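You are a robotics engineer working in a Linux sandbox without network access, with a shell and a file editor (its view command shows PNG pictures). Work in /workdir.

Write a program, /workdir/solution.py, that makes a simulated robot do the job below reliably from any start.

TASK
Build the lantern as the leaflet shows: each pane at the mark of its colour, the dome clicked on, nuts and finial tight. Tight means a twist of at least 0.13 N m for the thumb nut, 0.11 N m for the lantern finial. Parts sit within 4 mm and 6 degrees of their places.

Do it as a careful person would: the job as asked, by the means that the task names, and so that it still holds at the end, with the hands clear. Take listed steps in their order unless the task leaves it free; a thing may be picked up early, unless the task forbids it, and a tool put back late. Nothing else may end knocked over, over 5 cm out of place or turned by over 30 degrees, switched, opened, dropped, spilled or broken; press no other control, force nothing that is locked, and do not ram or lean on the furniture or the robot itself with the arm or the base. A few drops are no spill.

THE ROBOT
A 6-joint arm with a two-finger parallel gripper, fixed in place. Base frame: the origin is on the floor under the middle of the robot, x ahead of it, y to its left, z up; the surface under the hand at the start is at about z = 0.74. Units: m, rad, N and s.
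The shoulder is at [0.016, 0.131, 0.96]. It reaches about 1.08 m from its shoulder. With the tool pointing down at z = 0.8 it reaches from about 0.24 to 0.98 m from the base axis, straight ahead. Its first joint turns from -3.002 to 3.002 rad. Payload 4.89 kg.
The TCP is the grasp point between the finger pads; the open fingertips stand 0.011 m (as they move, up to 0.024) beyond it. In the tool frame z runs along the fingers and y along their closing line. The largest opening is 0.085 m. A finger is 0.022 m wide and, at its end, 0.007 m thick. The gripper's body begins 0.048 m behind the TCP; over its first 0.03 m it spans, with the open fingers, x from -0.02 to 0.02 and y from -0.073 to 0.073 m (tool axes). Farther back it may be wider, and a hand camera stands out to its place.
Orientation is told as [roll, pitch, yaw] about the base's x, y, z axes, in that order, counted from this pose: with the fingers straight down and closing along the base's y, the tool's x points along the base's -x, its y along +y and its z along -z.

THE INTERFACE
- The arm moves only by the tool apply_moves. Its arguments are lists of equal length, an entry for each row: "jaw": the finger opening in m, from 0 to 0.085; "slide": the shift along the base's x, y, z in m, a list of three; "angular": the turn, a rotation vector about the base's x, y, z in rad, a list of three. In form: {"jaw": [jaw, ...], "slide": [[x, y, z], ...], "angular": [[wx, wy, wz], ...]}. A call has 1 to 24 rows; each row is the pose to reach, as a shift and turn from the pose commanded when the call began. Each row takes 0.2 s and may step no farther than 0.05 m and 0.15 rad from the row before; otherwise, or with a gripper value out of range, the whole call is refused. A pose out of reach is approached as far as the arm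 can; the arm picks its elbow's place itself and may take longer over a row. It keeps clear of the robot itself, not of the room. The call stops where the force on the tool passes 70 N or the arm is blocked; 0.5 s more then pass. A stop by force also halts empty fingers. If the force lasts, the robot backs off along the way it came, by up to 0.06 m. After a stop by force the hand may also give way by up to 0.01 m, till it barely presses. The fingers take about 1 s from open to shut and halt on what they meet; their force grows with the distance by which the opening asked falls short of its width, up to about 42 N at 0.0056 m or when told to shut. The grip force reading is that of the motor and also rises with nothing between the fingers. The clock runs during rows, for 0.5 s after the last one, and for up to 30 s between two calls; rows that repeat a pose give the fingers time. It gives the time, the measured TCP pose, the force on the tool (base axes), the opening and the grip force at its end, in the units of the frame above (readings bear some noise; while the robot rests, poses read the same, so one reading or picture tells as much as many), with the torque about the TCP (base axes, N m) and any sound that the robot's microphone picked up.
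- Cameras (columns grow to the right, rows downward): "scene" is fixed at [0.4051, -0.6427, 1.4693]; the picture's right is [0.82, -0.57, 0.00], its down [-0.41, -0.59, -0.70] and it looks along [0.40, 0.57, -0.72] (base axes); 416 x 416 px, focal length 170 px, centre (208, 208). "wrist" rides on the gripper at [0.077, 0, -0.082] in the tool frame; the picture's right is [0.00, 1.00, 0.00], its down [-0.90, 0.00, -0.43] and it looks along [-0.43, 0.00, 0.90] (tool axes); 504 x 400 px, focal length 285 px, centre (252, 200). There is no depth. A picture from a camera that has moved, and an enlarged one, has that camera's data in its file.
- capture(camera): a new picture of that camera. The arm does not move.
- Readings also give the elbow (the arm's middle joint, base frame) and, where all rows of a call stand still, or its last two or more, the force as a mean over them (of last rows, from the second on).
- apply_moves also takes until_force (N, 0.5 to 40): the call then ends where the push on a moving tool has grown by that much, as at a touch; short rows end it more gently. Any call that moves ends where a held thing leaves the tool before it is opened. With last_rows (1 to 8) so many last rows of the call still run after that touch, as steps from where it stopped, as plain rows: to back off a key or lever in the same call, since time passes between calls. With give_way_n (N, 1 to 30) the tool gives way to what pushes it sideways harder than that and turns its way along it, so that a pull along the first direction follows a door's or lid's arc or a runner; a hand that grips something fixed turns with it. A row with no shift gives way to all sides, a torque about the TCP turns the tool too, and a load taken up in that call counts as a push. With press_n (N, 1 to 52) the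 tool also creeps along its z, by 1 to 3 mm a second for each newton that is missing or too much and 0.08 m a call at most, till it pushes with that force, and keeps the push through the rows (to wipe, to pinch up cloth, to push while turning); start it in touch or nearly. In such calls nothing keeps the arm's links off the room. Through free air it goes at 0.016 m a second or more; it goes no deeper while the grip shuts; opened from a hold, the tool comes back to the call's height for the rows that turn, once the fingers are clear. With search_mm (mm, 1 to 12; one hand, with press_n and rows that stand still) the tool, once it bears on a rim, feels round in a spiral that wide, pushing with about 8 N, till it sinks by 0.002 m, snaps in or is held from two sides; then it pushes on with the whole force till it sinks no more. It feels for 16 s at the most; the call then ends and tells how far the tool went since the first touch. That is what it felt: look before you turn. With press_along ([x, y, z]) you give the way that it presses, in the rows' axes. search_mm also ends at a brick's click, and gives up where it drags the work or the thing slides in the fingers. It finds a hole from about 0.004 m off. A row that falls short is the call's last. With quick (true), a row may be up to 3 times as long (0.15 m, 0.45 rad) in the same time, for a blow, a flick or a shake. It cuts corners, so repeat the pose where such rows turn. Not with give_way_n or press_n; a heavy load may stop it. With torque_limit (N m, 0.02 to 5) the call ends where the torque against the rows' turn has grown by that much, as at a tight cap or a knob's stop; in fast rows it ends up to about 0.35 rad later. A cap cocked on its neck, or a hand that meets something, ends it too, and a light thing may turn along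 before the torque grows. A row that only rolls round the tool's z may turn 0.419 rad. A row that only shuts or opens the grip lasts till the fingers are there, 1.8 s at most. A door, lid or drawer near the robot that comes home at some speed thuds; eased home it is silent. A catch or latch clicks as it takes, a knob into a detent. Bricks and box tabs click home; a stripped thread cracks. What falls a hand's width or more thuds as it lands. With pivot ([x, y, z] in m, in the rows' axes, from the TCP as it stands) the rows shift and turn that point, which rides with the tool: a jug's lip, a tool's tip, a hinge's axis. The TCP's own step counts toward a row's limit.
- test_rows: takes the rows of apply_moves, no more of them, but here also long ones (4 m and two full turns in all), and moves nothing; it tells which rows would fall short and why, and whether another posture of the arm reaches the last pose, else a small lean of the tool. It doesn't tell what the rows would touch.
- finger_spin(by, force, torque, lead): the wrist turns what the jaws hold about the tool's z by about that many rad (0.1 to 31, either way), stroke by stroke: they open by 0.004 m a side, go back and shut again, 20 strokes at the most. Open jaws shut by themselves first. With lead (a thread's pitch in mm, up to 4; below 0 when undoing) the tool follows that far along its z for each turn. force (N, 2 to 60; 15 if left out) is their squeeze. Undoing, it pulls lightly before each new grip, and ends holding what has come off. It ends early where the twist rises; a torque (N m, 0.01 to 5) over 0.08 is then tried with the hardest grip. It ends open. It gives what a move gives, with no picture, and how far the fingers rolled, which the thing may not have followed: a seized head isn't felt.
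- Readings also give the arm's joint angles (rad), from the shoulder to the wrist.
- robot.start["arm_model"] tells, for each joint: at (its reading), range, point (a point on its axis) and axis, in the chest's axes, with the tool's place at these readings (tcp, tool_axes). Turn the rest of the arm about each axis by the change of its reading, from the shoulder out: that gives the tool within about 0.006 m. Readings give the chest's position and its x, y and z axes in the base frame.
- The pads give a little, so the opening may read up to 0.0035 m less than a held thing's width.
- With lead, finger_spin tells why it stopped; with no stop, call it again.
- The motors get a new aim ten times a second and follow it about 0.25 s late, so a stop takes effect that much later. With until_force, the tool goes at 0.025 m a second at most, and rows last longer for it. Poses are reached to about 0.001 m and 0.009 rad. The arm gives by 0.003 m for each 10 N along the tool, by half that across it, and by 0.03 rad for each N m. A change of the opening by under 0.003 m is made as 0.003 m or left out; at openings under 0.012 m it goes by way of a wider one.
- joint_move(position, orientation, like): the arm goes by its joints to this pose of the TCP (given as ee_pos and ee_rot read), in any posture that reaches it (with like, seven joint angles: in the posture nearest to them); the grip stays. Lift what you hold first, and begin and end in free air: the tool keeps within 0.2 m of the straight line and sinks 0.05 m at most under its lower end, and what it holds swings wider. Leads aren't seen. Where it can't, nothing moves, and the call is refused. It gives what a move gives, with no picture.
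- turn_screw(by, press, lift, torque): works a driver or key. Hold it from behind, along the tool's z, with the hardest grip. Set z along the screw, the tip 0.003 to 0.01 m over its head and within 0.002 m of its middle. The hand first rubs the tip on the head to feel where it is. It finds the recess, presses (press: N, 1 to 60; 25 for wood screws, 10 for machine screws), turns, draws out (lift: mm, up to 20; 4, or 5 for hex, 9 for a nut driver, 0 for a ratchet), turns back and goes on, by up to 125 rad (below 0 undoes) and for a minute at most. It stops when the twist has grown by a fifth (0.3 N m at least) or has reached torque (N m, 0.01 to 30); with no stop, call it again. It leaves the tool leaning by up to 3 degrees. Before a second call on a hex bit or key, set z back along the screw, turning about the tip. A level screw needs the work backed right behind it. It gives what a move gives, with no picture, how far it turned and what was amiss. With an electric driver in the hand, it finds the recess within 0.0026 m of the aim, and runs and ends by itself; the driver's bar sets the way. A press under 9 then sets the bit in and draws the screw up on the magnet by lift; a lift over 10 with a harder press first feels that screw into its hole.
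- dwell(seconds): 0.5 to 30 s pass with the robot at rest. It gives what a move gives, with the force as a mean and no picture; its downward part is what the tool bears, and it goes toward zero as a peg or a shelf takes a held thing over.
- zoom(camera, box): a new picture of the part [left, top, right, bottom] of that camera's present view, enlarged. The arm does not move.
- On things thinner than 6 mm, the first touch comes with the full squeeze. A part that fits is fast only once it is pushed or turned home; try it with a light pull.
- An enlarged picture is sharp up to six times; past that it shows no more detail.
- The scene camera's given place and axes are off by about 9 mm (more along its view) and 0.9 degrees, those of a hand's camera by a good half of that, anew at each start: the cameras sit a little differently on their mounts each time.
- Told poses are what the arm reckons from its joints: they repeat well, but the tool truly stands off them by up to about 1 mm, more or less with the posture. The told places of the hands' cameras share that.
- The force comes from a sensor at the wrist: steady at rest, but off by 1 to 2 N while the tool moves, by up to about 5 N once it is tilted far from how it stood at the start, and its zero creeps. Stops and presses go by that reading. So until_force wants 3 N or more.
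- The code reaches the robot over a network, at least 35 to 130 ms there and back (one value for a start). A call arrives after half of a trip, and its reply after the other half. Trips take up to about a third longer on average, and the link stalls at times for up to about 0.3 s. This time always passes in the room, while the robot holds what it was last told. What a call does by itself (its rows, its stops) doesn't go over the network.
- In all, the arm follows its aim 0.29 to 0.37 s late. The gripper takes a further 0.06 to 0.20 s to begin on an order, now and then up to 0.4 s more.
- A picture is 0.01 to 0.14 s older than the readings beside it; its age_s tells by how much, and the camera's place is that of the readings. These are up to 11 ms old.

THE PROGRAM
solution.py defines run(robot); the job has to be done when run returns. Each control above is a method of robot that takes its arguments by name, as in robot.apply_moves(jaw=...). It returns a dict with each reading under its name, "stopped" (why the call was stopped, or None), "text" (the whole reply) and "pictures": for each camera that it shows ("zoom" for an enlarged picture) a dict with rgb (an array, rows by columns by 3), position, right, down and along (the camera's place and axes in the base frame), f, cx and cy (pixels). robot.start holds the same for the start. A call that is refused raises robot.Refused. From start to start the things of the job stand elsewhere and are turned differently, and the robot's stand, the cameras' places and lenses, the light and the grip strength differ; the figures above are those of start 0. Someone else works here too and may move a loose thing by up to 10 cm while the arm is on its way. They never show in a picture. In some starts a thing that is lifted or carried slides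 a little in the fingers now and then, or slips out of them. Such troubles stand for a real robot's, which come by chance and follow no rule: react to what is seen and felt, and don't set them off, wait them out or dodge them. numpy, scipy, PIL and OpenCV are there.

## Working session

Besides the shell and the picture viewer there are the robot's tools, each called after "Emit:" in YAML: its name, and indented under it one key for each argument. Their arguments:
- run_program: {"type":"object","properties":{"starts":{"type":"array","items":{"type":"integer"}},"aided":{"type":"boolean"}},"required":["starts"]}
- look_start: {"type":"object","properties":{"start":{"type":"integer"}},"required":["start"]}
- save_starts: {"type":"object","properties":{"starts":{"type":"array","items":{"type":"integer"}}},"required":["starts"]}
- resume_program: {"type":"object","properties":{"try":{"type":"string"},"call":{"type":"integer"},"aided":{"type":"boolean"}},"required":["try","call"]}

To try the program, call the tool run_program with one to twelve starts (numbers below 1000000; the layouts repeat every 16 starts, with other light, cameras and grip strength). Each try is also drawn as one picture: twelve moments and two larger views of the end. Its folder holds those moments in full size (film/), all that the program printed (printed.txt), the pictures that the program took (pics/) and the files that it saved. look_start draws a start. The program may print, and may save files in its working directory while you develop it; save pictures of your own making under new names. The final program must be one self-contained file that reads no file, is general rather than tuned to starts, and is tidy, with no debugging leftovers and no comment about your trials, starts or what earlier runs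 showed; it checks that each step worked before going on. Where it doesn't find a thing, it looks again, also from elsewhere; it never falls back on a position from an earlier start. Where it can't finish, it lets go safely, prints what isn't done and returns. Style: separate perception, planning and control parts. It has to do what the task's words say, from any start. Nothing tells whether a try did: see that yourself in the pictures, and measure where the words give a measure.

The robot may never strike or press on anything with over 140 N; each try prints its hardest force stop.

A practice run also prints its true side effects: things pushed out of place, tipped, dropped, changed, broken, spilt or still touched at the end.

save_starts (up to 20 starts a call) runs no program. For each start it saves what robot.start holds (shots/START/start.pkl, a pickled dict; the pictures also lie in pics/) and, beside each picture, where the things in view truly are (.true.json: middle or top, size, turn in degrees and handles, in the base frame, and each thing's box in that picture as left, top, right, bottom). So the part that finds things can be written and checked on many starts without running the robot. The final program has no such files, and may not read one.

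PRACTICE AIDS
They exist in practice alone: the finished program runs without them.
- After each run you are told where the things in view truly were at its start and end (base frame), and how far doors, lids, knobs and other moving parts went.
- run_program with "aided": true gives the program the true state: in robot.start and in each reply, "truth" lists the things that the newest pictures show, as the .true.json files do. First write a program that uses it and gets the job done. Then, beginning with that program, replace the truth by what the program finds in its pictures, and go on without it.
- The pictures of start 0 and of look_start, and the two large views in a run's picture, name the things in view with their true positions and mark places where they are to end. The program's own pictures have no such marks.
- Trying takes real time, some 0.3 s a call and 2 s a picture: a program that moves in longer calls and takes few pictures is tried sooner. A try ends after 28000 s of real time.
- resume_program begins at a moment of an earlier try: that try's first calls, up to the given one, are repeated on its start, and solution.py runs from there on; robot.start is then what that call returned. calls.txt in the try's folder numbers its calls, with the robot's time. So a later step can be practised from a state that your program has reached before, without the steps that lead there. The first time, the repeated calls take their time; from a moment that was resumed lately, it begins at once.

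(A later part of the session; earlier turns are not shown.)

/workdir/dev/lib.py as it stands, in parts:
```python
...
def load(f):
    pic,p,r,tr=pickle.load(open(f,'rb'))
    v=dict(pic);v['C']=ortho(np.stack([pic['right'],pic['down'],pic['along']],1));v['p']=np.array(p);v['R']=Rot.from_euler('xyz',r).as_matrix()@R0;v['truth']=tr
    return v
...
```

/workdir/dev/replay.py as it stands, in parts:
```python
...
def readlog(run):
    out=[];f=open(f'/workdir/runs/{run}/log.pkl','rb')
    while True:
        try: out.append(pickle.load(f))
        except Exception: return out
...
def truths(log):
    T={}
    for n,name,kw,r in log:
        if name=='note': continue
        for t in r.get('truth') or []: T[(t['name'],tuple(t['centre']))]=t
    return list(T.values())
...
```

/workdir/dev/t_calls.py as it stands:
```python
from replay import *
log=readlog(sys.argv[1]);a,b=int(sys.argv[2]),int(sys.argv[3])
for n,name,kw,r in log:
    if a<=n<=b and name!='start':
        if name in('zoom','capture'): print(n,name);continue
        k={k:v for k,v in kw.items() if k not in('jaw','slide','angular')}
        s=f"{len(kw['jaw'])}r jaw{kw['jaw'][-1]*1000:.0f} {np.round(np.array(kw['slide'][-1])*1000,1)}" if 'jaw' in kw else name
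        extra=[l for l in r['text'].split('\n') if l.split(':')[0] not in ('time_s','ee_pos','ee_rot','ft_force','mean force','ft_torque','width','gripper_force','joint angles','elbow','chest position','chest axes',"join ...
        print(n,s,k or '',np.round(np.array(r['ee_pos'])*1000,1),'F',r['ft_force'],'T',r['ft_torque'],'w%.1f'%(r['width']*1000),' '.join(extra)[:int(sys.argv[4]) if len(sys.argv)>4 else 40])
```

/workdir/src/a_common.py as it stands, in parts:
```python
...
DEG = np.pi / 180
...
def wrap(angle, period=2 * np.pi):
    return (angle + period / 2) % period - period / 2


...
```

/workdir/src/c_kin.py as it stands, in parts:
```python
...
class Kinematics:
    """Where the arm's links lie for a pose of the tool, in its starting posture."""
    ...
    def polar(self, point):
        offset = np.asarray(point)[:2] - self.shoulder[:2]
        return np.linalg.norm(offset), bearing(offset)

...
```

```bash
cd /workdir && cat src/f_steps.py; cat dev/trace.py dev/x1.py dev/nospin.py dev/tail.py dev/rec.py dev/t6.py; ls runs
```

```text
# ======================================================================
# The job
# ======================================================================

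NUT_TORQUE, FINIAL_TORQUE = 0.2, 0.17
THREAD_ENTRY = 4.3 * MM     # how far a nut slips over the tip of its stud before it is turned


def next_part(worker, shape, colour=None):
    """The part of this kind that is in the hand, or else the nearest loose one."""
    scene = worker.scene
    for looked in (False, True):
        loose = [t for t in scene.all(shape) if t.colour == colour and t.root is not scene.cage]
        if loose:
            return min(loose, key=lambda t: (t is not scene.held, worker.kinematics.polar(t.position)[0]))
        if not looked:
            worker.rise()
            worker.take_stock(worker.survey())
    raise Trouble(f"no {shape.name} is to be seen")


def on_axis(seat, height):
    return seat.pose @ pose(height * UP)


def fit_holder(worker):
    cage, holder = worker.scene.cage, next_part(worker, HOLDER)
    worker.fetch(holder)
    worker.place(cage, spun(on_axis(cage, FLOOR_HEIGHT)), SOCKET_DEPTH)
    shift = shift_into_reach(worker.kinematics, worker.scene)
    if shift.any():
        worker.drag(cage, shift)
    worker.let_go(cage)
    if shift.any():
        worker.sight(cage, None, 0.012)
    worker.confirm(holder, on_axis(cage, FLOOR_HEIGHT))


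def fit_candle(worker):
    cage, candle = worker.scene.cage, next_part(worker, CANDLE)
    worker.fetch(candle)
    worker.place(cage, spun(on_axis(cage, FLOOR_HEIGHT + CUP_FLOOR)), HOLDER.height - CUP_FLOOR)
    worker.let_go(cage)
    worker.confirm(candle, on_axis(cage, FLOOR_HEIGHT + CUP_FLOOR))


def fit_pane(worker, side):
    cage, pane = worker.scene.cage, next_part(worker, PANE, SIDE_COLOURS[side])
    worker.fetch(pane)
    worker.place(cage, spun(slot_pose(cage, side), 2), POST_HEIGHT - FLOOR_HEIGHT, 0.012)
    worker.let_go(cage)
    worker.confirm(pane, slot_pose(cage, side))


def fit_crown_on(worker):
    cage, crown = worker.scene.cage, next_part(worker, CROWN)
    worker.fetch(crown)
    worker.place(cage, spun(on_axis(cage, POST_HEIGHT), 4), STUD_HEIGHT - POST_HEIGHT)
    worker.let_go(cage)
    worker.confirm(crown, on_axis(cage, POST_HEIGHT))


def screw_on(worker, shape, stud, seat_height, torque):
    part = next_part(worker, shape)
    worker.fetch(part)
    worker.place(stud, spun(on_axis(stud, STUD.height - THREAD_ENTRY)), THREAD_ENTRY + MM, 2.7 * MM)
    worker.tighten(torque)
    worker.let_go(stud)
    worker.confirm(part, on_axis(stud, seat_height))


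def fit_nut(worker, index):
    scene = worker.scene
    stud = [thing for thing in scene.on(scene.cage) if thing.shape is STUD][index]
    screw_on(worker, NUT, stud, STUD.height - (STUD_HEIGHT - POST_HEIGHT - CROWN_PLATE), NUT_TORQUE)


def fit_dome(worker):
    scene = worker.scene
    crown, dome = scene.all(CROWN)[0], next_part(worker, DOME)
    worker.fetch(dome)
    worker.place(crown, spun(on_axis(crown, CROWN_PLATE)), CROWN.height - CROWN_PLATE, 6 * MM)
    if "snap" not in worker.hand.press(35):
        raise Trouble("the dome does not click on")
    worker.let_go(crown)
    worker.confirm(dome, on_axis(crown, CROWN_PLATE))
    scene.things.append(Thing(STUD, on_axis(dome, DOME.height - STUD.height), seat=dome))


def fit_bead(worker):
    scene = worker.scene
    rod, bead = scene.on(scene.all(DOME)[0])[0], next_part(worker, BEAD)
    worker.fetch(bead)
    worker.place(rod, spun(rod.pose), STUD.height)
    worker.let_go(rod)
    worker.confirm(bead, rod.pose)


def fit_finial(worker):
    scene = worker.scene
    screw_on(worker, FINIAL, scene.on(scene.all(DOME)[0])[0], BEAD.height, FINIAL_TORQUE)


STEPS = ([("candle holder", fit_holder), ("candle", fit_candle)]
         + [(f"{SIDE_COLOURS[side]} pane", partial(fit_pane, side=side)) for side in (3, 2, 1, 0, 7, 6, 5, 4)]
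         + [("crown", fit_crown_on)]
         + [(f"thumb nut {index + 1}", partial(fit_nut, index=index)) for index in range(len(STUDS))]
         + [("dome", fit_dome), ("bead", fit_bead), ("finial", fit_finial)])


def persist(worker, step, tries=5):
    """Does a step; after a mishap it clears up and tries again."""
    for attempt in range(1, tries + 1):
        try:
            if attempt > 1:
                worker.recover()
            return step(worker)
        except Trouble:
            if attempt == tries:
                raise


def build(worker, steps):
    while steps:
        persist(worker, steps[0][1])
        steps.pop(0)
    worker.rise()


def run(robot):
    worker = Worker(robot)
    persist(worker, Worker.get_bearings, 2)
    build(worker, list(STEPS))
_LOG = open('trace.txt', 'w')
def _p(*a): print(f'[{_N[0]}]', *a, file=_LOG, flush=True)
def _mm(v): return np.round(np.asarray(v) * 1000, 1)
def _d(a, b): return f'{_mm(b[:3,3]-a[:3,3])} r{np.round(np.degrees(rotation_vector(b[:3,:3]@a[:3,:3].T)),1)}'
def _save(w, label):
    import gzip
    _pk.dump(_state(w), gzip.open(f'state_{_N[0]}.pkl', 'wb', 1)); _p(f'--- t={w.hand.reply["time_s"]:.0f} {label}')
_wrap(None, 'persist', before=lambda w, step, *a: _save(w, str([(k, n) for k, (n, f) in enumerate(STEPS) if f is step])))
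_wrap(Worker, 'get_bearings', after=lambda r, w: _p('KIT', len(w.scene.things) - 5, 'of 20'))
_wrap(None, 'fit_thing', after=lambda r, views, t, *a: _p('  refit', t, _d(t.pose, r.pose), f'{r.share:.2f} {r.count}'))
_wrap(None, 'fit_in_hand', after=lambda r, v, s, hold, *a: _p('  hold', s.name, _d(hold, inverse(v.tool) @ r.pose), f'{r.share:.2f} {r.count} w{v.opening*1000:.1f}'))
_wrap(None, 'choose_grasp', after=lambda r, o, t, *a: _p('  grasp', t, t.position.round(3), f'lean {r.lean/DEG:.0f} w {r.width*1000:.0f}'))
_wrap(Worker, 'lower', after=lambda r, w, *a, **k: _p('  lower', _mm(r), w.hand.force))
def _stop(r, h, *a, **k):
    if r and 'changed by as much' not in r: _p('    stop:', r[:90], h.force)
    if h.heard: _p('    heard', h.heard)
_wrap(Hand, 'call', after=_stop)
_init = Trouble.__init__
def _ti(s, *a): _p('TROUBLE', *a); _init(s, *a)
Trouble.__init__ = _ti
_FIT = open('fits.pkl', 'wb')
def _fit(name, r, view): _pk.dump((_N[0], name, r.pose, dict(view.camera.__dict__)), _FIT); _FIT.flush()
_wrap(None, 'fit_thing', after=lambda r, views, t, *a: _fit(t.shape.name, r, views[0]))
_wrap(None, 'fit_in_hand', after=lambda r, v, s, *a: _fit(s.name, r, v))
def _truth_hold(r, w, **k):
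    th = w.scene.held; key = {'candle': 'short candle'}.get(th.shape.name, th.shape.name)
    mid = transform(w.hand.pose @ w.scene.hold, th.shape.height / 2 * UP)
    c = [t for t in _T.get('now', []) if t['name'].endswith(key)]
    if c:
        t = min(c, key=lambda t: np.linalg.norm(t['centre'] - mid))
        _p('     true-held', _mm(w.hand.pose[:3, :3].T @ (t['centre'] - mid)), 'tilt', t['tilt'], 'yaw', round(wrap(t['yaw'] * DEG - bearing((w.hand.pose @ w.scene.hold)[:3, 0]), np.pi / 2) / DEG, 1))
_wrap(Worker, 'check_hold', after=_truth_hold)

_wrap(Scene, 'shows', after=lambda r, s, t, v: _p('  shows', t, r))
_wrap(Hand, 'spin', after=lambda r, h, *a: _p('  spin', r, h.reply['fingers rolled'], h.reply['stopped'], _mm(h.pose[:3, 3]), h.reply['ft_torque']))
_wrap(Hand, 'press', after=lambda r, h, *a, **k: _p('  press', a, k, repr(r), _mm(h.pose[:3, 3]), h.force))

def _truth_all(r, w, *a):
    for t in w.scene.things:
        if t.shape is STUD: continue
        key = {'candle': 'short candle', 'rack': 'pane holder'}.get(t.shape.name, t.shape.name)
        c = [q for q in _T.get('all', {}).values() if q['name'].endswith(key)]
        if c and min(np.linalg.norm((q['centre'] - t.middle)[:2]) for q in c) > 0.006: _p('  WRONG', t, t.middle.round(3))
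_wrap(Worker, 'get_bearings', after=_truth_all)
_wrap(Worker, 'search', before=lambda w, t: _p('  SEARCH', t), after=lambda r, w, t: _p('  found', t, t.position.round(3), 'upright', t.upright))
_wrap(Worker, 'drag', after=lambda r, w, s, shift: _p('  DRAG', _mm(shift), w.hand.force))
def run(robot):
    worker = _resumed(robot, '020_start4', 372)
    scene=worker.scene;hand=worker.hand
    for _ in range(3):
        push = -np.dot(hand.reply["ft_force"], hand.pose[:3, 2]);_p(push,hand.pose[:3,3])
        if push > 4: hand.call([drawn_back(hand.pose, push * hand.GIVE)] * 3)
    crown=scene.all(CROWN)[0];dome=scene.held
    worker.let_go(crown)
    worker.confirm(dome, on_axis(crown, CROWN_PLATE))
    scene.things.append(Thing(STUD, on_axis(dome, DOME.height - STUD.height), seat=dome))
    fit_bead(worker)
    fit_finial(worker)
    _save(worker,'end')

def screw_on(worker, shape, stud, seat_height, torque):
    part = next_part(worker, shape)
    worker.fetch(part)
    worker.place(stud, spun(on_axis(stud, STUD.height - THREAD_ENTRY)), THREAD_ENTRY + MM, 2.7 * MM)
    worker.let_go(stud)
_run = run
def run(robot):
    try: _run(_Rec(robot)); _p('END')
    except Exception: _p(''.join(l for l in _tb.format_exc().splitlines(True) if not l.startswith('    '))[-700:]); print('exception')


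import pickle as _pk, time as _tm, os as _os, traceback as _tb
np.set_printoptions(precision=4, suppress=True, linewidth=170)
_N = [0]; _T = {}
class _Rec:
    def __init__(s, robot):
        s._r = robot; s.start = robot.start; s.Refused = robot.Refused
        s._f = open('log.pkl', 'wb'); s._put('start', {}, robot.start)
    def _put(s, name, kw, r):
        _pk.dump((_N[0], name, kw, r), s._f); s._f.flush()
        if r.get('truth'): _T['now'] = r['truth']; _T.setdefault('all', {}).update({(t['name'], tuple(t['centre'])): t for t in r['truth']})
    def __getattr__(s, name):
        fn = getattr(s._r, name)
        def call(**kw):
            r = fn(**kw); _N[0] += 1; s._put(name, kw, r); return r
        return call
_SH = {s.name: s for s in (STUD, CAGE, CROWN, RACK, PANE, HOLDER, CANDLE, NUT, BEAD, FINIAL, DOME)}
def _state(w):
    sc = w.scene; ix = lambda t: None if t is None else sc.things.index(t)
    fl = None if sc.floor is None else dict(sc.floor.__dict__)
    return dict(things=[(t.shape.name, t.pose, t.colour, ix(t.seat)) for t in sc.things], held=ix(sc.held), hold=sc.hold,
                height=sc.height, floor=fl, camera=dict(w.camera.__dict__), bias=w.hand.bias, jaw=w.hand.jaw, reply=w.hand.reply, n=_N[0], grasp=w.grasp and dict(w.grasp.__dict__))
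def _restore(w, d):
    sc = w.scene; sc.things = [Thing(_SH[n], p, c) for n, p, c, _ in d['things']]
    for t, e in zip(sc.things, d['things']): t.seat = None if e[3] is None else sc.things[e[3]]
    sc.held = None if d['held'] is None else sc.things[d['held']]; sc.hold = d['hold']; sc.height = d['height']
    sc.floor = FloorMap([], sc.height); sc.floor.__dict__.update(d['floor'] or {}); w.camera.__dict__.update(d['camera'])
    w.grasp = d.get('grasp') and Grasp(**d['grasp'])
    w.hand.bias = d['bias']; w.hand.jaw = d['jaw']; w.hand.read(d['reply']); _N[0] = d['n']
def _save(w, label):
    import gzip
    _pk.dump(_state(w), gzip.open(f'state_{_N[0]}.pkl', 'wb', 1)); print(f'--- [{_N[0]}] t={w.hand.reply["time_s"]:.0f} {label}')
def _resumed(robot, run, n):
    import gzip
    first = _pk.load(open(f'/workdir/runs/{run}/log.pkl', 'rb'))[3]; robot.start = first
    robot._f.seek(0); robot._f.truncate(); robot._put('start', {}, first)
    w = Worker(robot); _restore(w, _pk.load(gzip.open(f'/workdir/runs/{run}/state_{n}.pkl'))); return w
def _wrap(cls, name, before=None, after=None):
    holder = cls if cls is not None else None
    fn = getattr(cls, name) if cls is not None else globals()[name]
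    def f(*a, **k):
        if before: before(*a, **k)
        r = fn(*a, **k)
        if after: after(r, *a, **k)
        return r
    setattr(cls, name, f) if cls is not None else globals().__setitem__(name, f)
from replay import *
cam,sc=state('023_start16',222);K=Kinematics(readlog('023_start16')[0][3])
for t in sc.all(PANE):
    if t.seat.shape is not RACK: continue
    print(t,t.position,K.polar(t.position)[0],'rel yaw',wrap(t.yaw-K.heading(t.position))/DEG);o=Obstacles(K,sc,[t])
    for grp in grasps_of(t,K.heading(t.position)):
        out=[]
        for g in grp:
            tool=t.pose@g.tool;way=straight(drawn_back(tool,g.approach),tool)+[shifted(tool,lift_of(t)*UP)]
            sp=min(K.spare_reach(p) for p in way)
            if sp>-0.01: out.append((round(g.lean/DEG),round(g.width*1000),round(sp*1000),round(K.links(tool)[1],1),round(1000*min(o.clearance(p,Body(g.opening)) for p in way),1)))
        print('  ',str(out).replace('np.float64',''))
002_start1
003_start3
004_start3
005_start3
006_start3
006_start5
006_start8
007_start3
008_start0
008_start11
008_start12
008_start15
008_start2
008_start4
008_start7
008_start9
009_start0
010_start17
010_start19
010_start26
010_start28
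010_start31
011_start4
012_start4
013_start4
014_start4
015_start4
016_start4
017_start4
018_start4
019_start4
020_start4
021_start4
022_start2
022_start20
023_start16
023_start17
023_start19
023_start26
023_start27
023_start31
```

```bash
cd /workdir && ls runs/023_start16 | head -30; ls runs/023_start16/film; cat dev/replay.py dev/tr.sh dev/ed.py; ls shots dev
```

```text
calls.txt
film
film.png
fits.pkl
log.pkl
pics
printed.txt
solution.py
state_0.pkl
state_120.pkl
state_141.pkl
state_162.pkl
state_181.pkl
state_222.pkl
state_54.pkl
state_76.pkl
state_97.pkl
trace.txt
00_0s.png
01_23s.png
02_44s.png
03_74s.png
04_103s.png
05_134s.png
06_160s.png
07_202s.png
08_242s.png
09_304s.png
10_359s.png
11_424s.png
import pickle,sys,time,glob,os
exec(''.join(open('/workdir/src/'+f).read() for f in os.environ.get('SRC','a_common.py a_models.py b_view.py b_find.py c_kin.py c_plan.py d_hand.py').split()))
np.set_printoptions(precision=4,suppress=True,linewidth=170)
def readlog(run):
    out=[];f=open(f'/workdir/runs/{run}/log.pkl','rb')
    while True:
        try: out.append(pickle.load(f))
        except Exception: return out
def getviews(log,cam):
    V=[];w=0.085
    for n,name,kw,r in log:
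        if name=='note': continue
        w=r.get('width',w)
        if name in('capture','zoom') and kw['camera']=='wrist':
            v=View(r['pictures']['zoom' if name=='zoom' else 'wrist'],cam,w);v.n=n;v.name=name;V.append(v)
    return V
def truths(log):
    T={}
    for n,name,kw,r in log:
        if name=='note': continue
        for t in r.get('truth') or []: T[(t['name'],tuple(t['centre']))]=t
    return list(T.values())
def draw(view,edges,sc=1,reach=3,gamma=1.3):
    im=(255*(view.rgb/255)**(1/gamma)).astype(np.uint8);im=cv2.resize(im,None,fx=sc,fy=sc,interpolation=cv2.INTER_CUBIC)
    for e in edges:
        if e.view is not view or not len(e.points): continue
        px,ok=e.measure(reach);ex=view.project(e.points)
        for p,o,x in zip(px,ok,ex):
            cv2.circle(im,tuple((x*sc-.5).round().astype(int).tolist()),1,(255,255,255) if o else (255,0,255),-1)
            if o and np.linalg.norm(p-x)>1.2: cv2.circle(im,tuple((p*sc-.5).round().astype(int).tolist()),1,(255,0,0),-1)
    return im
def show(ims,cols,name='v'):
    H=max(i.shape[0] for i in ims);W=max(i.shape[1] for i in ims)
    ims=[np.pad(i,((0,H-i.shape[0]),(0,W-i.shape[1]),(0,0))) for i in ims]
    while len(ims)%cols: ims.append(ims[0]*0)
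    cv2.imwrite(f'/workdir/dev/{name}.png',np.vstack([np.hstack(ims[i:i+cols]) for i in range(0,len(ims),cols)])[:,:,::-1])
import gzip
SH={s.name:s for s in (STUD,CAGE,CROWN,RACK,PANE,HOLDER,CANDLE,NUT,BEAD,FINIAL,DOME)}
def state(run,n=None):
    fs=sorted(glob.glob(f'/workdir/runs/{run}/state_*.pkl'),key=lambda f:int(f.split('_')[-1][:-4]))
    if n is not None: fs=[f for f in fs if int(f.split('_')[-1][:-4])<=n][-1:]
    d=pickle.load(gzip.open(fs[0]));cam=Camera();cam.__dict__.update(d['camera']);sc=Scene(d['height'])
    sc.things=[Thing(SH[n],p,c) for n,p,c,_ in d['things']]
    for t,e in zip(sc.things,d['things']): t.seat=None if e[3] is None else sc.things[e[3]]
    sc.held=None if d['held'] is None else sc.things[d['held']];sc.hold=d['hold']
    sc.floor=FloorMap([],sc.height);sc.floor.__dict__.update(d['floor'])
    return cam,sc
def floorim(floor,things):
    im=np.zeros(floor.bare.shape+(3,),np.uint8);im[floor.bare]=(40,70,130);im[floor.covered]=(200,160,40);im[(floor.shown>0)&~floor.bare&~floor.covered]=80
    for s in [s for f in things for s in f.solids]+[floor.leaflet]:
        if len(s): cv2.polylines(im,[cv2.convexHull(floor.cells(s)[:,::-1].astype(np.int32))],True,(255,0,0))
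    c=np.clip(floor.cells(floor.walls),0,len(im)-1);im[c[:,0],c[:,1]]=255
    return im[400:890,250:830][::-1,::-1].copy()
#!/bin/bash
# short trace of the last batch: tr.sh [pattern] [run prefix]
cd /workdir/runs; P=${2:-$(ls | tail -1 | cut -d_ -f1)}
for d in ${P}*; do echo "== $d: $(grep -- '---' $d/trace.txt | tail -1)"; grep -E "${1:-TROUBLE|END|Error|stop:|False|heard  [^s]|WRONG|SEARCH|found|DRAG|KIT [01]|lean [1-9].*w [^2]}" $d/trace.txt | cut -c1-170 | grep -v 'spin False' | head -${3:-25}; done
def sub(f,a,b,c=1):
    p='/workdir/src/'+f; s=open(p).read(); assert a in s,(f,a); open(p,'w').write(s.replace(a,b,c))
def cut(f,a,b,new=''):
    p='/workdir/src/'+f; s=open(p).read(); i=s.index(a); j=s.index(b,i) if b else len(s); open(p,'w').write(s[:i]+new+s[j:])
dev:
base0.py
cal1.py
cal2.py
cal_005_start3.pkl
cal_006_start3.pkl
cal_006_start5.pkl
cal_006_start8.pkl
ed.py
fing.py
layouts.py
lib.py
m_s.png
m_w.png
mont.py
nospin.py
r2.py
rec.py
rect.py
replay.py
stats.py
survey_collect.py
t1.py
t2.py
t3.py
t4.py
t5.py
t6.py
t_calls.py
t_find.py
t_ov.py
t_prof.py
t_show.py
t_table.py
tail.py
tr.sh
trace.py
v.png
v1.png
v2.png
x1.py

shots:
0
1
10
11
12
13
14
15
2
3
4
5
6
7
8
9
```

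Emit:
look_start:
  start: 16

```text
time_s: 0.0
ee_pos: [0.5831, 0.0461, 1.088]
ee_rot: [0.0, -0.002, 0.0]
ft_force: [0.0, 0.0, 0.0]
ft_torque: [0.0, 0.0, 0.0]
width: 0.0851
gripper_force: 0.1
joint angles: [-0.171, 0.045, 0.0, 1.665, 1.712, 1.571, -0.171]
elbow: [0.0801, 0.004, 1.3851]
chest position: [0.0001, -0.0, 0.9599]
chest axes: [[1.0, 0.0004, 0.0], [-0.0004, 1.0, 0.0], [0.0, 0.0, 1.0]]
pictures: runs/024_start16/pics/000_scene.png, runs/024_start16/pics/000_wrist.png
```

View /workdir/runs/023_start16/film.png

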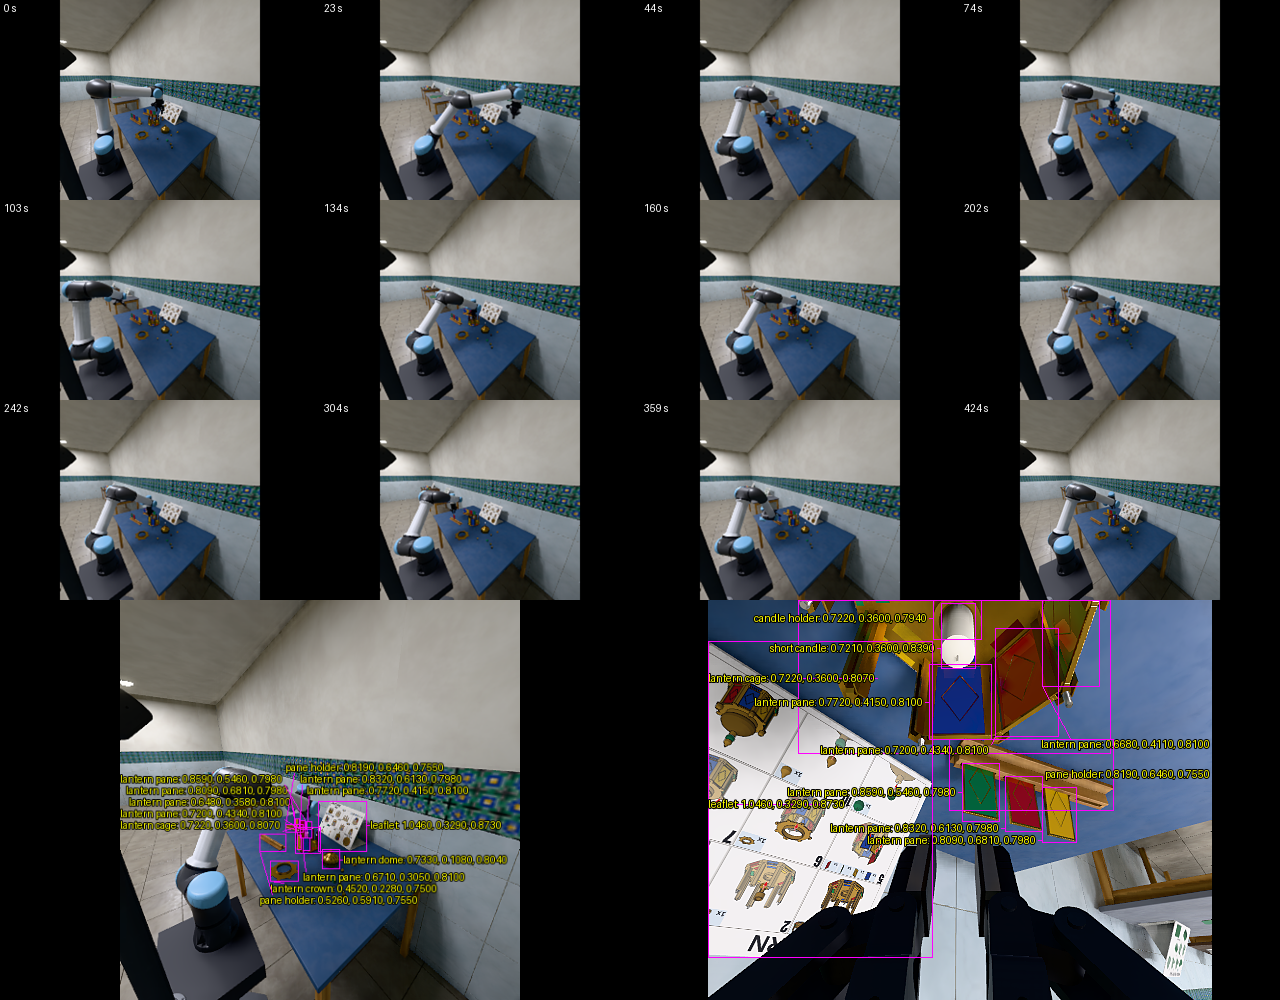

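```bash
cd /workdir/dev && python3 t6.py; cat layouts.py; cat t_ov.py
```

```text
green pane [0.8588 0.5453 0.7481] 0.9671224149306583 rel yaw -4.707688532657625
   []
   [(15, 52, 5, (-0.1), (-2.8)), (15, 52, 5, (3.1), (-2.8))]
   [(30, 52, 61, (-0.1), (-1.7)), (30, 52, 61, (3.1), (-1.7))]
   [(40, 52, 89, (-0.1), (-0.8)), (40, 52, 89, (3.1), (-0.8))]
   [(50, 52, 107, (-0.1), (-2.0)), (50, 52, 107, (3.1), (-2.0))]
   [(60, 52, 113, (-0.1), (-43.8)), (60, 52, 113, (3.1), (-43.8))]
red pane [0.8322 0.6123 0.7481] 0.985426435723675 rel yaw -8.944364583626957
   []
   []
   [(30, 52, 40, (-0.2), (-1.7)), (30, 52, 40, (3.0), (-1.7))]
   [(40, 52, 67, (-0.1), (-0.8)), (40, 52, 67, (3.0), (-0.8))]
   [(50, 52, 85, (-0.1), (0.3)), (50, 52, 85, (3.0), (0.3))]
   [(60, 52, 90, (-0.1), (-45.3)), (60, 52, 90, (3.0), (-45.3))]
yellow pane [0.8057 0.6792 0.7481] 1.0085498277154301 rel yaw -13.044271028618729
   []
   []
   [(30, 52, 14, (-0.2), (0.5)), (30, 52, 14, (2.9), (0.5))]
   [(40, 52, 40, (-0.2), (1.2)), (40, 52, 40, (2.9), (1.2))]
   [(50, 52, 57, (-0.2), (1.8)), (50, 52, 57, (3.0), (1.8))]
   [(60, 52, 62, (-0.1), (-17.9)), (60, 52, 62, (3.0), (-17.9))]
import pickle, json, numpy as np, cv2
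ims=[];ims2=[]
for s in range(16):
    d=pickle.load(open(f'shots/{s}/start.pkl','rb'))
    th={}
    for c in('scene','wrist'):
        for t in json.load(open(f'shots/{s}/pics/000_{c}.true.json'))['things']:
            th[(t['name'],tuple(t['centre']))]=t
    print('---',s,d['ee_pos'],d['ee_rot'],d['pictures']['scene']['position'],d['pictures']['scene']['f'],d['pictures']['wrist']['f'], d['pictures']['wrist']['rgb'].shape, [l for l in d['text'].split('\n') if 'chest pos' in l])
    for t in th.values(): print('  ',t['name'],t['centre'],t['size'],t['yaw'],t['tilt'],t['foot_top_z'],[k for k in t if k not in('name','centre','size','yaw','tilt','foot_top_z','box')] or '')
    ims.append(cv2.resize(d['pictures']['wrist']['rgb'],(504,400)));ims2.append(cv2.resize(d['pictures']['scene']['rgb'],(416,416)))
for n,I in(('w',ims),('s',ims2)):
    cv2.imwrite(f'dev/m_{n}.png',np.vstack([np.hstack(I[i*4:i*4+4]) for i in range(4)])[:,:,::-1])
# overlay: t_ov.py run n,n,n [scale] [cols]  -> draws logged model outlines
from replay import *
run=sys.argv[1];ns=eval(sys.argv[2]);sc=float(sys.argv[3]) if len(sys.argv)>3 else 1;cols=int(sys.argv[4]) if len(sys.argv)>4 else 3
log=readlog(run);f=open(f'/workdir/runs/{run}/fits.pkl','rb');F={}
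while True:
    try: n,name,P,camd=pickle.load(f);F.setdefault(n,[]).append((name,P,camd))
    except Exception: break
cam=Camera();cam.__dict__.update(list(F.values())[-1][0][2]);V={v.n:v for v in getviews(log,cam)};ims=[]
for n in ns:
    v=V[n];E=[]
    for name,P,_ in F.get(n,[])[-1:]:
        c=v.clear(finger_margin=1.0*MM)
        E+=mark_edges(v,P,c) if name=='cage' else [outline_edges(v,SH[name],P,None).within(c),crease_edges(v,SH[name],P).within(c)]
    im=draw(v,E,sc);cv2.putText(im,str(n),(3,12),0,.45,(255,255,255),1);ims.append(im)
show(ims,cols)
```

```bash
cd /workdir && cat > dev/t7.py <<'EOF'
from replay import *
import json
for s in range(16):
    d=pickle.load(open(f'/workdir/shots/{s}/start.pkl','rb'));K=Kinematics(d)
    th={}
    for c in('scene','wrist'):
        for t in json.load(open(f'/workdir/shots/{s}/pics/000_{c}.true.json'))['things']: th[(t['name'],tuple(t['centre']))]=t
    o=[]
    for t in th.values():
        n=t['name'].split()[-1]
        if n in('pane',): continue
        r,a=K.polar(t['centre']);x=''
        if t['name']=='pane holder': n='RACK';x=f"/{wrap(t['yaw']*DEG-a,np.pi)/DEG:.0f}"
        if t['tilt']>5: x+=f"^{t['tilt']:.0f}"
        o.append(f"{n[:4]} {r:.2f}@{a/DEG:.0f}{x}")
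    print(s,'; '.join(sorted(o)))
EOF
cd dev && python3 t7.py
```

```text
0 bead 0.57@-4; cage 0.75@29; cand 0.91@26; crow 0.45@30; dome 0.68@9; fini 0.77@-1^90; hold 0.90@23; nut 0.51@6; nut 0.67@-1
1 bead 0.61@-13; cage 0.66@32; cand 0.82@26; crow 0.57@12; hold 0.91@34; nut 0.40@-10; nut 0.49@-17; nut 0.59@-5
2 RACK 0.68@77/43; bead 0.69@44; cage 0.55@55; cand 0.74@55; crow 0.57@27; dome 0.85@33; fini 0.72@33^90; hold 0.75@48
3 bead 0.66@-1; cage 0.64@34; cand 0.84@-5; crow 0.53@13; hold 0.51@50; nut 0.30@7; nut 0.48@-5; nut 0.58@-1
4 bead 0.87@-10; cage 0.56@28; cand 0.68@8; crow 0.47@2; hold 0.59@43; nut 0.54@-17; nut 0.64@-15; nut 0.75@-19
5 cage 0.55@11; cand 0.61@-3; crow 0.45@-17; dome 0.77@-3; fini 0.78@-19^90; hold 0.72@16; nut 0.59@-12; nut 0.62@-20
6 bead 0.73@-0; cage 0.57@37; crow 0.59@14; hold 0.88@37; nut 0.42@14; nut 0.61@-7; nut 0.61@0; nut 0.69@-5
7 bead 0.79@2; cage 0.55@3; cand 0.84@-31; crow 0.64@-18; hold 0.74@12; nut 0.51@-35; nut 0.62@-35; nut 0.73@-29
8 cage 0.75@26; cand 0.59@22; crow 0.66@6; hold 0.87@20; nut 0.46@-10; nut 0.58@-10; nut 0.63@-10; nut 0.74@-15
9 bead 0.43@-5; cage 0.73@30; cand 0.90@40; crow 0.51@13; hold 0.94@38; nut 0.52@-16; nut 0.54@-6; nut 0.55@-11
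10 bead 0.89@0; cage 0.67@26; cand 0.78@37; crow 0.58@7; hold 1.00@39; nut 0.31@2; nut 0.45@-3; nut 0.49@-9
11 RACK 0.73@58/17; bead 0.74@0; cage 0.69@34; cand 0.58@48; crow 0.48@20; dome 0.68@14; hold 0.72@46
12 bead 0.72@14; cage 0.63@63; cand 0.44@61; crow 0.63@40; dome 0.81@51; hold 0.95@69; nut 0.49@23; nut 0.62@28; nut 0.70@22; nut 0.78@29
13 bead 0.76@-3; cage 0.69@32; cand 0.55@36; crow 0.37@28; hold 0.89@44; nut 0.44@2; nut 0.50@3; nut 0.54@-4
14 bead 0.84@12; cage 0.57@55; cand 0.78@53; crow 0.51@30; hold 0.76@48; nut 0.51@8; nut 0.62@14; nut 0.74@24
15 bead 0.75@6; cage 0.83@33; cand 0.77@25; crow 0.54@39; dome 0.85@15; fini 0.75@-0^90; nut 0.47@3; nut 0.54@7; nut 0.69@6; nut 0.70@14
```

```bash
cd /workdir/dev && cat > t8.py <<'EOF'
from replay import *
seen=set()
for d in sorted(glob.glob('/workdir/runs/0*')):
    run=os.path.basename(d)
    if not os.path.exists(d+'/log.pkl'): continue
    s=int(run.split('start')[1])
    if s%16 in seen: continue
    try: log=readlog(run)
    except Exception: continue
    T=truths(log)
    if sum(t['name']=='pane holder' for t in T)<2: continue
    seen.add(s%16);K=Kinematics(log[0][3]);o=[]
    for t in T:
        r,a=K.polar(t['centre'])
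        if t['name']=='pane holder': o.append(f"RACK {r:.2f}@{a/DEG:.0f}/{wrap(t['yaw']*DEG-a,np.pi)/DEG:.0f}")
        elif r>.88 and 'pane' not in t['name']: o.append(f"{t['name'].split()[-1]} {r:.2f}")
    print(s%16,run,'; '.join(sorted(set(o))))
EOF
python3 t8.py
```

```text
0 008_start0 RACK 0.75@52/49; RACK 1.00@40/71; candle 0.91; holder 0.90; leaflet 1.04
11 008_start11 RACK 0.73@58/17; RACK 0.96@43/29; leaflet 1.03
12 008_start12 RACK 0.67@90/61; RACK 0.81@83/44; holder 0.95; leaflet 1.00
15 008_start15 RACK 0.87@56/52; RACK 0.98@48/34; holder 0.99; leaflet 1.11
2 008_start2 RACK 0.68@77/43; RACK 0.85@73/87; leaflet 1.03
4 008_start4 RACK 0.79@44/49; RACK 0.87@31/79; leaflet 1.00
9 008_start9 RACK 0.72@54/42; RACK 0.88@50/59; candle 0.90; holder 0.94; leaflet 0.99
1 010_start17 RACK 0.82@53/52; RACK 0.94@45/36; holder 0.91; leaflet 0.99
3 010_start19 RACK 0.81@51/41; RACK 0.93@48/34; leaflet 0.97
10 010_start26 RACK 0.75@54/60; RACK 0.88@47/56; bead 0.89; holder 1.00; leaflet 0.92
```

```bash
cd /workdir && sed -n '/finial/,$p' runs/023_start27/trace.txt | cut -c1-150 | head -70; grep -h 'grasp finial' runs/02*/trace.txt; grep -n -i 'cage' runs/023_start31/printed.txt | head; sed -n 1,40p runs/023_start31/trace.txt | cut -c1-150
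```

```text
[499] --- t=914 [(17, 'finial')]
[499]   grasp finial [0.884 0.01  0.751] lean 90 w 24
[502]   refit finial [ 0.5 -1.7  0. ] r[0. 0. 3.] 0.98 201
[509]   hold finial [-0.7 -0.3 -0. ] r[0.  0.1 0. ] 0.99 269 w23.5
[509]      true-held [-0.9 -0.3 -1. ] tilt 90 yaw 18.8
[512]   hold finial [ 0.  -0.  -0.1] r[ 0.  0. -0.] 1.00 272 w23.5
[512]      true-held [ 0.7 -0.9 -1.1] tilt 90 yaw -40.1
[516]   lower -0.2 [-0.8 -1.  -0.1]
[518]   grasp finial [ 0.785 -0.194  0.751] lean 45 w 24
[521]   refit finial [2.8 6.  0. ] r[0.  0.  0.9] 0.66 147
[528]   hold finial [0.2 0.3 0. ] r[ 0.  0. -0.] 0.45 116 w24.0
[528]      true-held [-0.6 -0.9  4. ] tilt 114 yaw -21.4
[531]   hold finial [0.2 0.  0.6] r[ 0.  0. -0.] 0.48 132 w24.0
[531]      true-held [-3.2 -0.2  4.1] tilt 25 yaw 18.8
[535]   lower 3.3 [-1.1 -1.6 -0.4]
[537]   grasp finial [ 0.784 -0.194  0.743] lean 0 w 24
[540]   refit finial [-5.9  3.   0. ] r[0. 0. 0.] 0.94 247
[547]   hold finial [2.1 0.4 0. ] r[-0.  0. -0.] 0.64 199 w23.5
[547]      true-held [-3.6 -0.7  3.3] tilt 0 yaw 20.9
[551]   refit stud [0.6 0.4 0. ] r[0. 0. 0.] 0.97 30
[553]   hold finial [-0.1 -0.1  0.3] r[ 0. -0.  0.] 0.65 205 w23.5
[553]      true-held [-3.1 -0.8  2.7] tilt 1 yaw 20.8
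[555]   lower 8.2 [-1.4 -0.5  0.7]
[558]   refit stud [0.2 0.2 0. ] r[0. 0. 0.] 0.97 34
[560]   hold finial [-0.1  0.   0.1] r[-0. -0.  0.] 0.65 206 w23.5
[560]      true-held [-3.  -0.6  2.4] tilt 0 yaw 20.8
[563]   lower 8.3 [-0.8 -0.5  1.1]
[564]     heard  pop
[565]   press (8,) {'search_mm': 4} ' pop' [ 640.8  383.2 1020.5] [-3.84  0.54  3.13]
[568]   lower 3.8 [-2.4  0.1  2. ]
[571]   refit stud [6. 0. 0.] r[0. 0. 0.] 0.00 0
[573]   refit stud [ 0.5 -2.6  0. ] r[0. 0. 0.] 0.80 28
[575]   refit stud [-3.1 -0.3  0. ] r[0. 0. 0.] 0.79 30
[577]   hold finial [-0.1 -0.2 -1.6] r[0.  0.1 0. ] 0.67 209 w23.5
[577]      true-held [-2.9 -1.   2. ] tilt 1 yaw 24.1
[578] TROUBLE the arm stopped short (None)
[579] TROUBLE the arm stopped short (None)
[581]   refit stud [5.3 1.5 0. ] r[0. 0. 0.] 0.45 9
[583]   refit stud [ 0.3 -1.2  0. ] r[0. 0. 0.] 0.81 29
[585]   refit stud [-0.2  0.4  0. ] r[0. 0. 0.] 0.73 27
[585]   SEARCH stud
[616]   found stud [0.634 0.383 0.961] upright True
[618]   refit stud [3.7 5.  0. ] r[0. 0. 0.] 0.26 7
[620]   refit stud [ 0.3 -0.3  0. ] r[0. 0. 0.] 0.83 30
[622]   hold finial [-0.2 -0.1  0.2] r[ 0.  -0.1  0. ] 0.82 253 w23.5
[622]      true-held [-1.6 -0.5  1.8] tilt 1 yaw 22.9
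[624]   lower 4.1 [-0.9 -0.3 -2. ]
[627]   refit stud [ 5.9 -2.1  0. ] r[0. 0. 0.] 0.33 8
[629]   refit stud [-6.4 -1.5  0. ] r[0. 0. 0.] 0.76 34
[631]   hold finial [-0.2 -0.   0.4] r[ 0.  -0.1 -0. ] 0.75 237 w23.5
[631]      true-held [-2.  -1.1  1.2] tilt 1 yaw 23.8
[634]   lower 2.0 [-1.5 -0.4 -2.7]
[636] END
[401]   grasp finial [ 0.806 -0.175  0.752] lean 45 w 24
[420]   grasp finial [ 0.707 -0.057  0.741] lean 0 w 24
[444]   grasp finial [0.666 0.375 0.753] lean 45 w 24
[462]   grasp finial [0.74  0.318 0.741] lean 0 w 24
[501]   grasp finial [ 0.716 -0.031  0.751] lean 45 w 24
[518]   grasp finial [ 0.784 -0.194  0.738] lean 0 w 24
[502]   grasp finial [ 0.569 -0.069  0.753] lean 45 w 24
[520]   grasp finial [ 0.483 -0.154  0.741] lean 0 w 24
[453]   grasp finial [ 0.553 -0.189  0.752] lean 45 w 24
[472]   grasp finial [ 0.671 -0.223  0.74 ] lean 0 w 24
[499]   grasp finial [0.884 0.01  0.751] lean 90 w 24
[518]   grasp finial [ 0.785 -0.194  0.751] lean 45 w 24
[537]   grasp finial [ 0.784 -0.194  0.743] lean 0 w 24
[0] --- t=0 []
[58]   refit rack [-0.1 -0.1  0. ] r[ 0.  0. -0.] 1.00 131
[60]   refit rack [ 0.4 -0.1  0. ] r[0. 0. 0.] 1.00 130
[60] KIT 20 of 20
[60] --- t=122 [(0, 'candle holder')]
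[60]   grasp candle holder [0.808 0.647 0.74 ] lean 30 w 32
[63]   refit candle holder [ 1.  -0.3  0. ] r[0. 0. 0.] 0.99 430
[69]   hold candle holder [ 1.  -0.1  0. ] r[-0.  -0.2 -0. ] 0.86 555 w30.4
[69]      true-held [0.2 1.4 0.3] tilt 0 yaw 19.6
[73]   hold candle holder [0.3 0.  0.4] r[ 0.   0.4 -0. ] 0.98 651 w30.4
[73]      true-held [-0.1 -0.6 -0.4] tilt 1 yaw 20.0
[76]   lower 0.3 [1.3 0.2 1.8]
[78]   grasp candle holder [0.41  0.606 0.74 ] lean 0 w 32
[81]   refit candle holder [-0.1 -0.3  0. ] r[0. 0. 0.] 0.93 457
[87]   hold candle holder [ 0.3 -0.1  0. ] r[-0.  0. -0.] 0.93 469 w30.4
[87]      true-held [-0.4 -0.7  0.1] tilt 0 yaw 18.2
[90]   refit cage [ 0.2 -0.1  0. ] r[0. 0. 0.] 0.86 220
[92]   hold candle holder [-0.1  0.   0.1] r[ 0. -0.  0.] 0.91 465 w30.4
[92]      true-held [ 0.1 -0.3  0.1] tilt 0 yaw 19.1
[95]   lower 0.3 [ 0.  -0.5  0.7]
[97]   DRAG [-26.9 -17.3   0. ] [ 7.7 -3.1  0.9]
[101]   refit cage [6.7 1.8 0. ] r[ 0.   0.  -1.3] 0.14 51
[103]   refit cage [10.9  6.6  0. ] r[0.  0.  1.4] 0.16 58
[103]   SEARCH cage
[111]   found cage [0.759 0.45  0.74 ] upright True
[112]   refit candle holder [-3.1  1.6  0. ] r[0. 0. 0.] 0.48 163
[112]   shows candle holder False
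[115]   refit candle holder [ 1.  -1.2  0. ] r[0. 0. 0.] 0.28 124
[115]   shows candle holder False
[117]   refit candle holder [-0.9  1.2  0. ] r[0. 0. 0.] 0.29 139
[117]   shows candle holder False
[117]   SEARCH candle holder
[144] TROUBLE the candle holder is nowhere to be seen
[164] TROUBLE no candle holder is to be seen
[184] TROUBLE no candle holder is to be seen
[204] TROUBLE no candle holder is to be seen
[224] TROUBLE no candle holder is to be seen
[224] Traceback (most recent call last):
  File "solution.py", line 2220, in run
  File "solution.py", line 2118, in run
```

```bash
cd /workdir/dev && python3 t_ov.py 023_start27 551,558,571,573,575,581,618,627,521 0.8 3 && python3 t_calls.py 023_start27 563 580 200
```

```text
563 19r jaw0 [  0.6   0.1 -14. ] {'until_force': 4.0} [ 639.   384.9 1025.7] F [-0.8, -0.5, 1.1] T [0.11, -0.12, 0.02] w23.5 stopped in row 6: the force on the tool changed by as much as was asked; the commanded pose now lies on the row's line, as far along as the tool got
564 10r jaw0 [0. 0. 0.] {'press_n': 8, 'search_mm': 4} [ 641.1  383.5 1020.6] F [-3.8, -0.2, 6.1] T [0.23, -0.12, 0.05] w23.5 the tool went since the first touch: [0.0022, -0.0013, -0.005] heard: pop
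565 3r jaw0 [ 0.  -0.   2.4]  [ 641.4  383.3 1021. ] F [-4.0, 0.6, 3.2] T [0.21, -0.12, 0.02] w23.5 
566 4r jaw0 [-0.2  0.1  0. ]  [ 640.5  383.5 1021.1] F [-3.9, 0.5, 3.2] T [0.28, -0.07, 0.01] w23.5 
567 2r jaw0 [ 0.7 -0.1 -0.1]  [ 641.2  383.6 1021.1] F [-3.5, 1.1, 3.0] T [0.28, 0.07, 0.0] w23.5 
568 11r jaw0 [-0.  -0.2 -7.7] {'until_force': 4.0} [ 640.9  383.5 1021.2] F [-2.4, 0.1, 2.0] T [0.06, -0.11, 0.0] w23.5 stopped in row 6: the force on the tool changed by as much as was asked; the commanded pose now lies on the row's line, as far along as the tool got
569 4r jaw0 [ 0.   0.  13.5]  [ 642.5  382.8 1032.8] F [-1.2, -0.9, -3.0] T [0.15, -0.17, 0.03] w23.5 
570 4r jaw0 [-3.7  2.  13.9]  [ 638.5  385.  1047.6] F [-1.1, -0.4, -2.8] T [0.08, -0.16, 0.02] w23.5 
571 zoom
572 13r jaw0 [-1.9 21.9 72. ]  [ 637.2  406.9 1119.9] F [-1.2, -0.7, -2.7] T [0.1, -0.15, 0.0] w23.5 
573 zoom
574 22r jaw0 [ 15.7 -39.2  -0.3]  [ 652.9  367.6 1118.6] F [-0.8, -0.6, -3.0] T [0.11, -0.1, 0.03] w23.5 
575 zoom
576 13r jaw0 [-17.1  16.8 -84.2]  [ 635.   384.4 1035.9] F [-0.8, -1.1, 0.0] T [0.05, -0.18, 0.03] w23.5 
577 zoom
578 4r jaw0 [ 0.4  0.1 -9.9]  [ 633.9  384.6 1034.6] F [-8.3, -2.0, 17.3] T [0.03, 0.0, 0.03] w23.5 
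579 4r jaw0 [ 1.7 -0.1 10.5]  [ 637.2  384.7 1035.5] F [-0.9, -0.8, -3.0] T [0.14, -0.13, 0.02] w23.5 
580 4r jaw0 [-1.6 -0.2  9.6]  [ 636.3  384.  1045.3] F [-1.6, -0.9, -3.0] T [0.13, -0.21, 0.0] w23.5 
```

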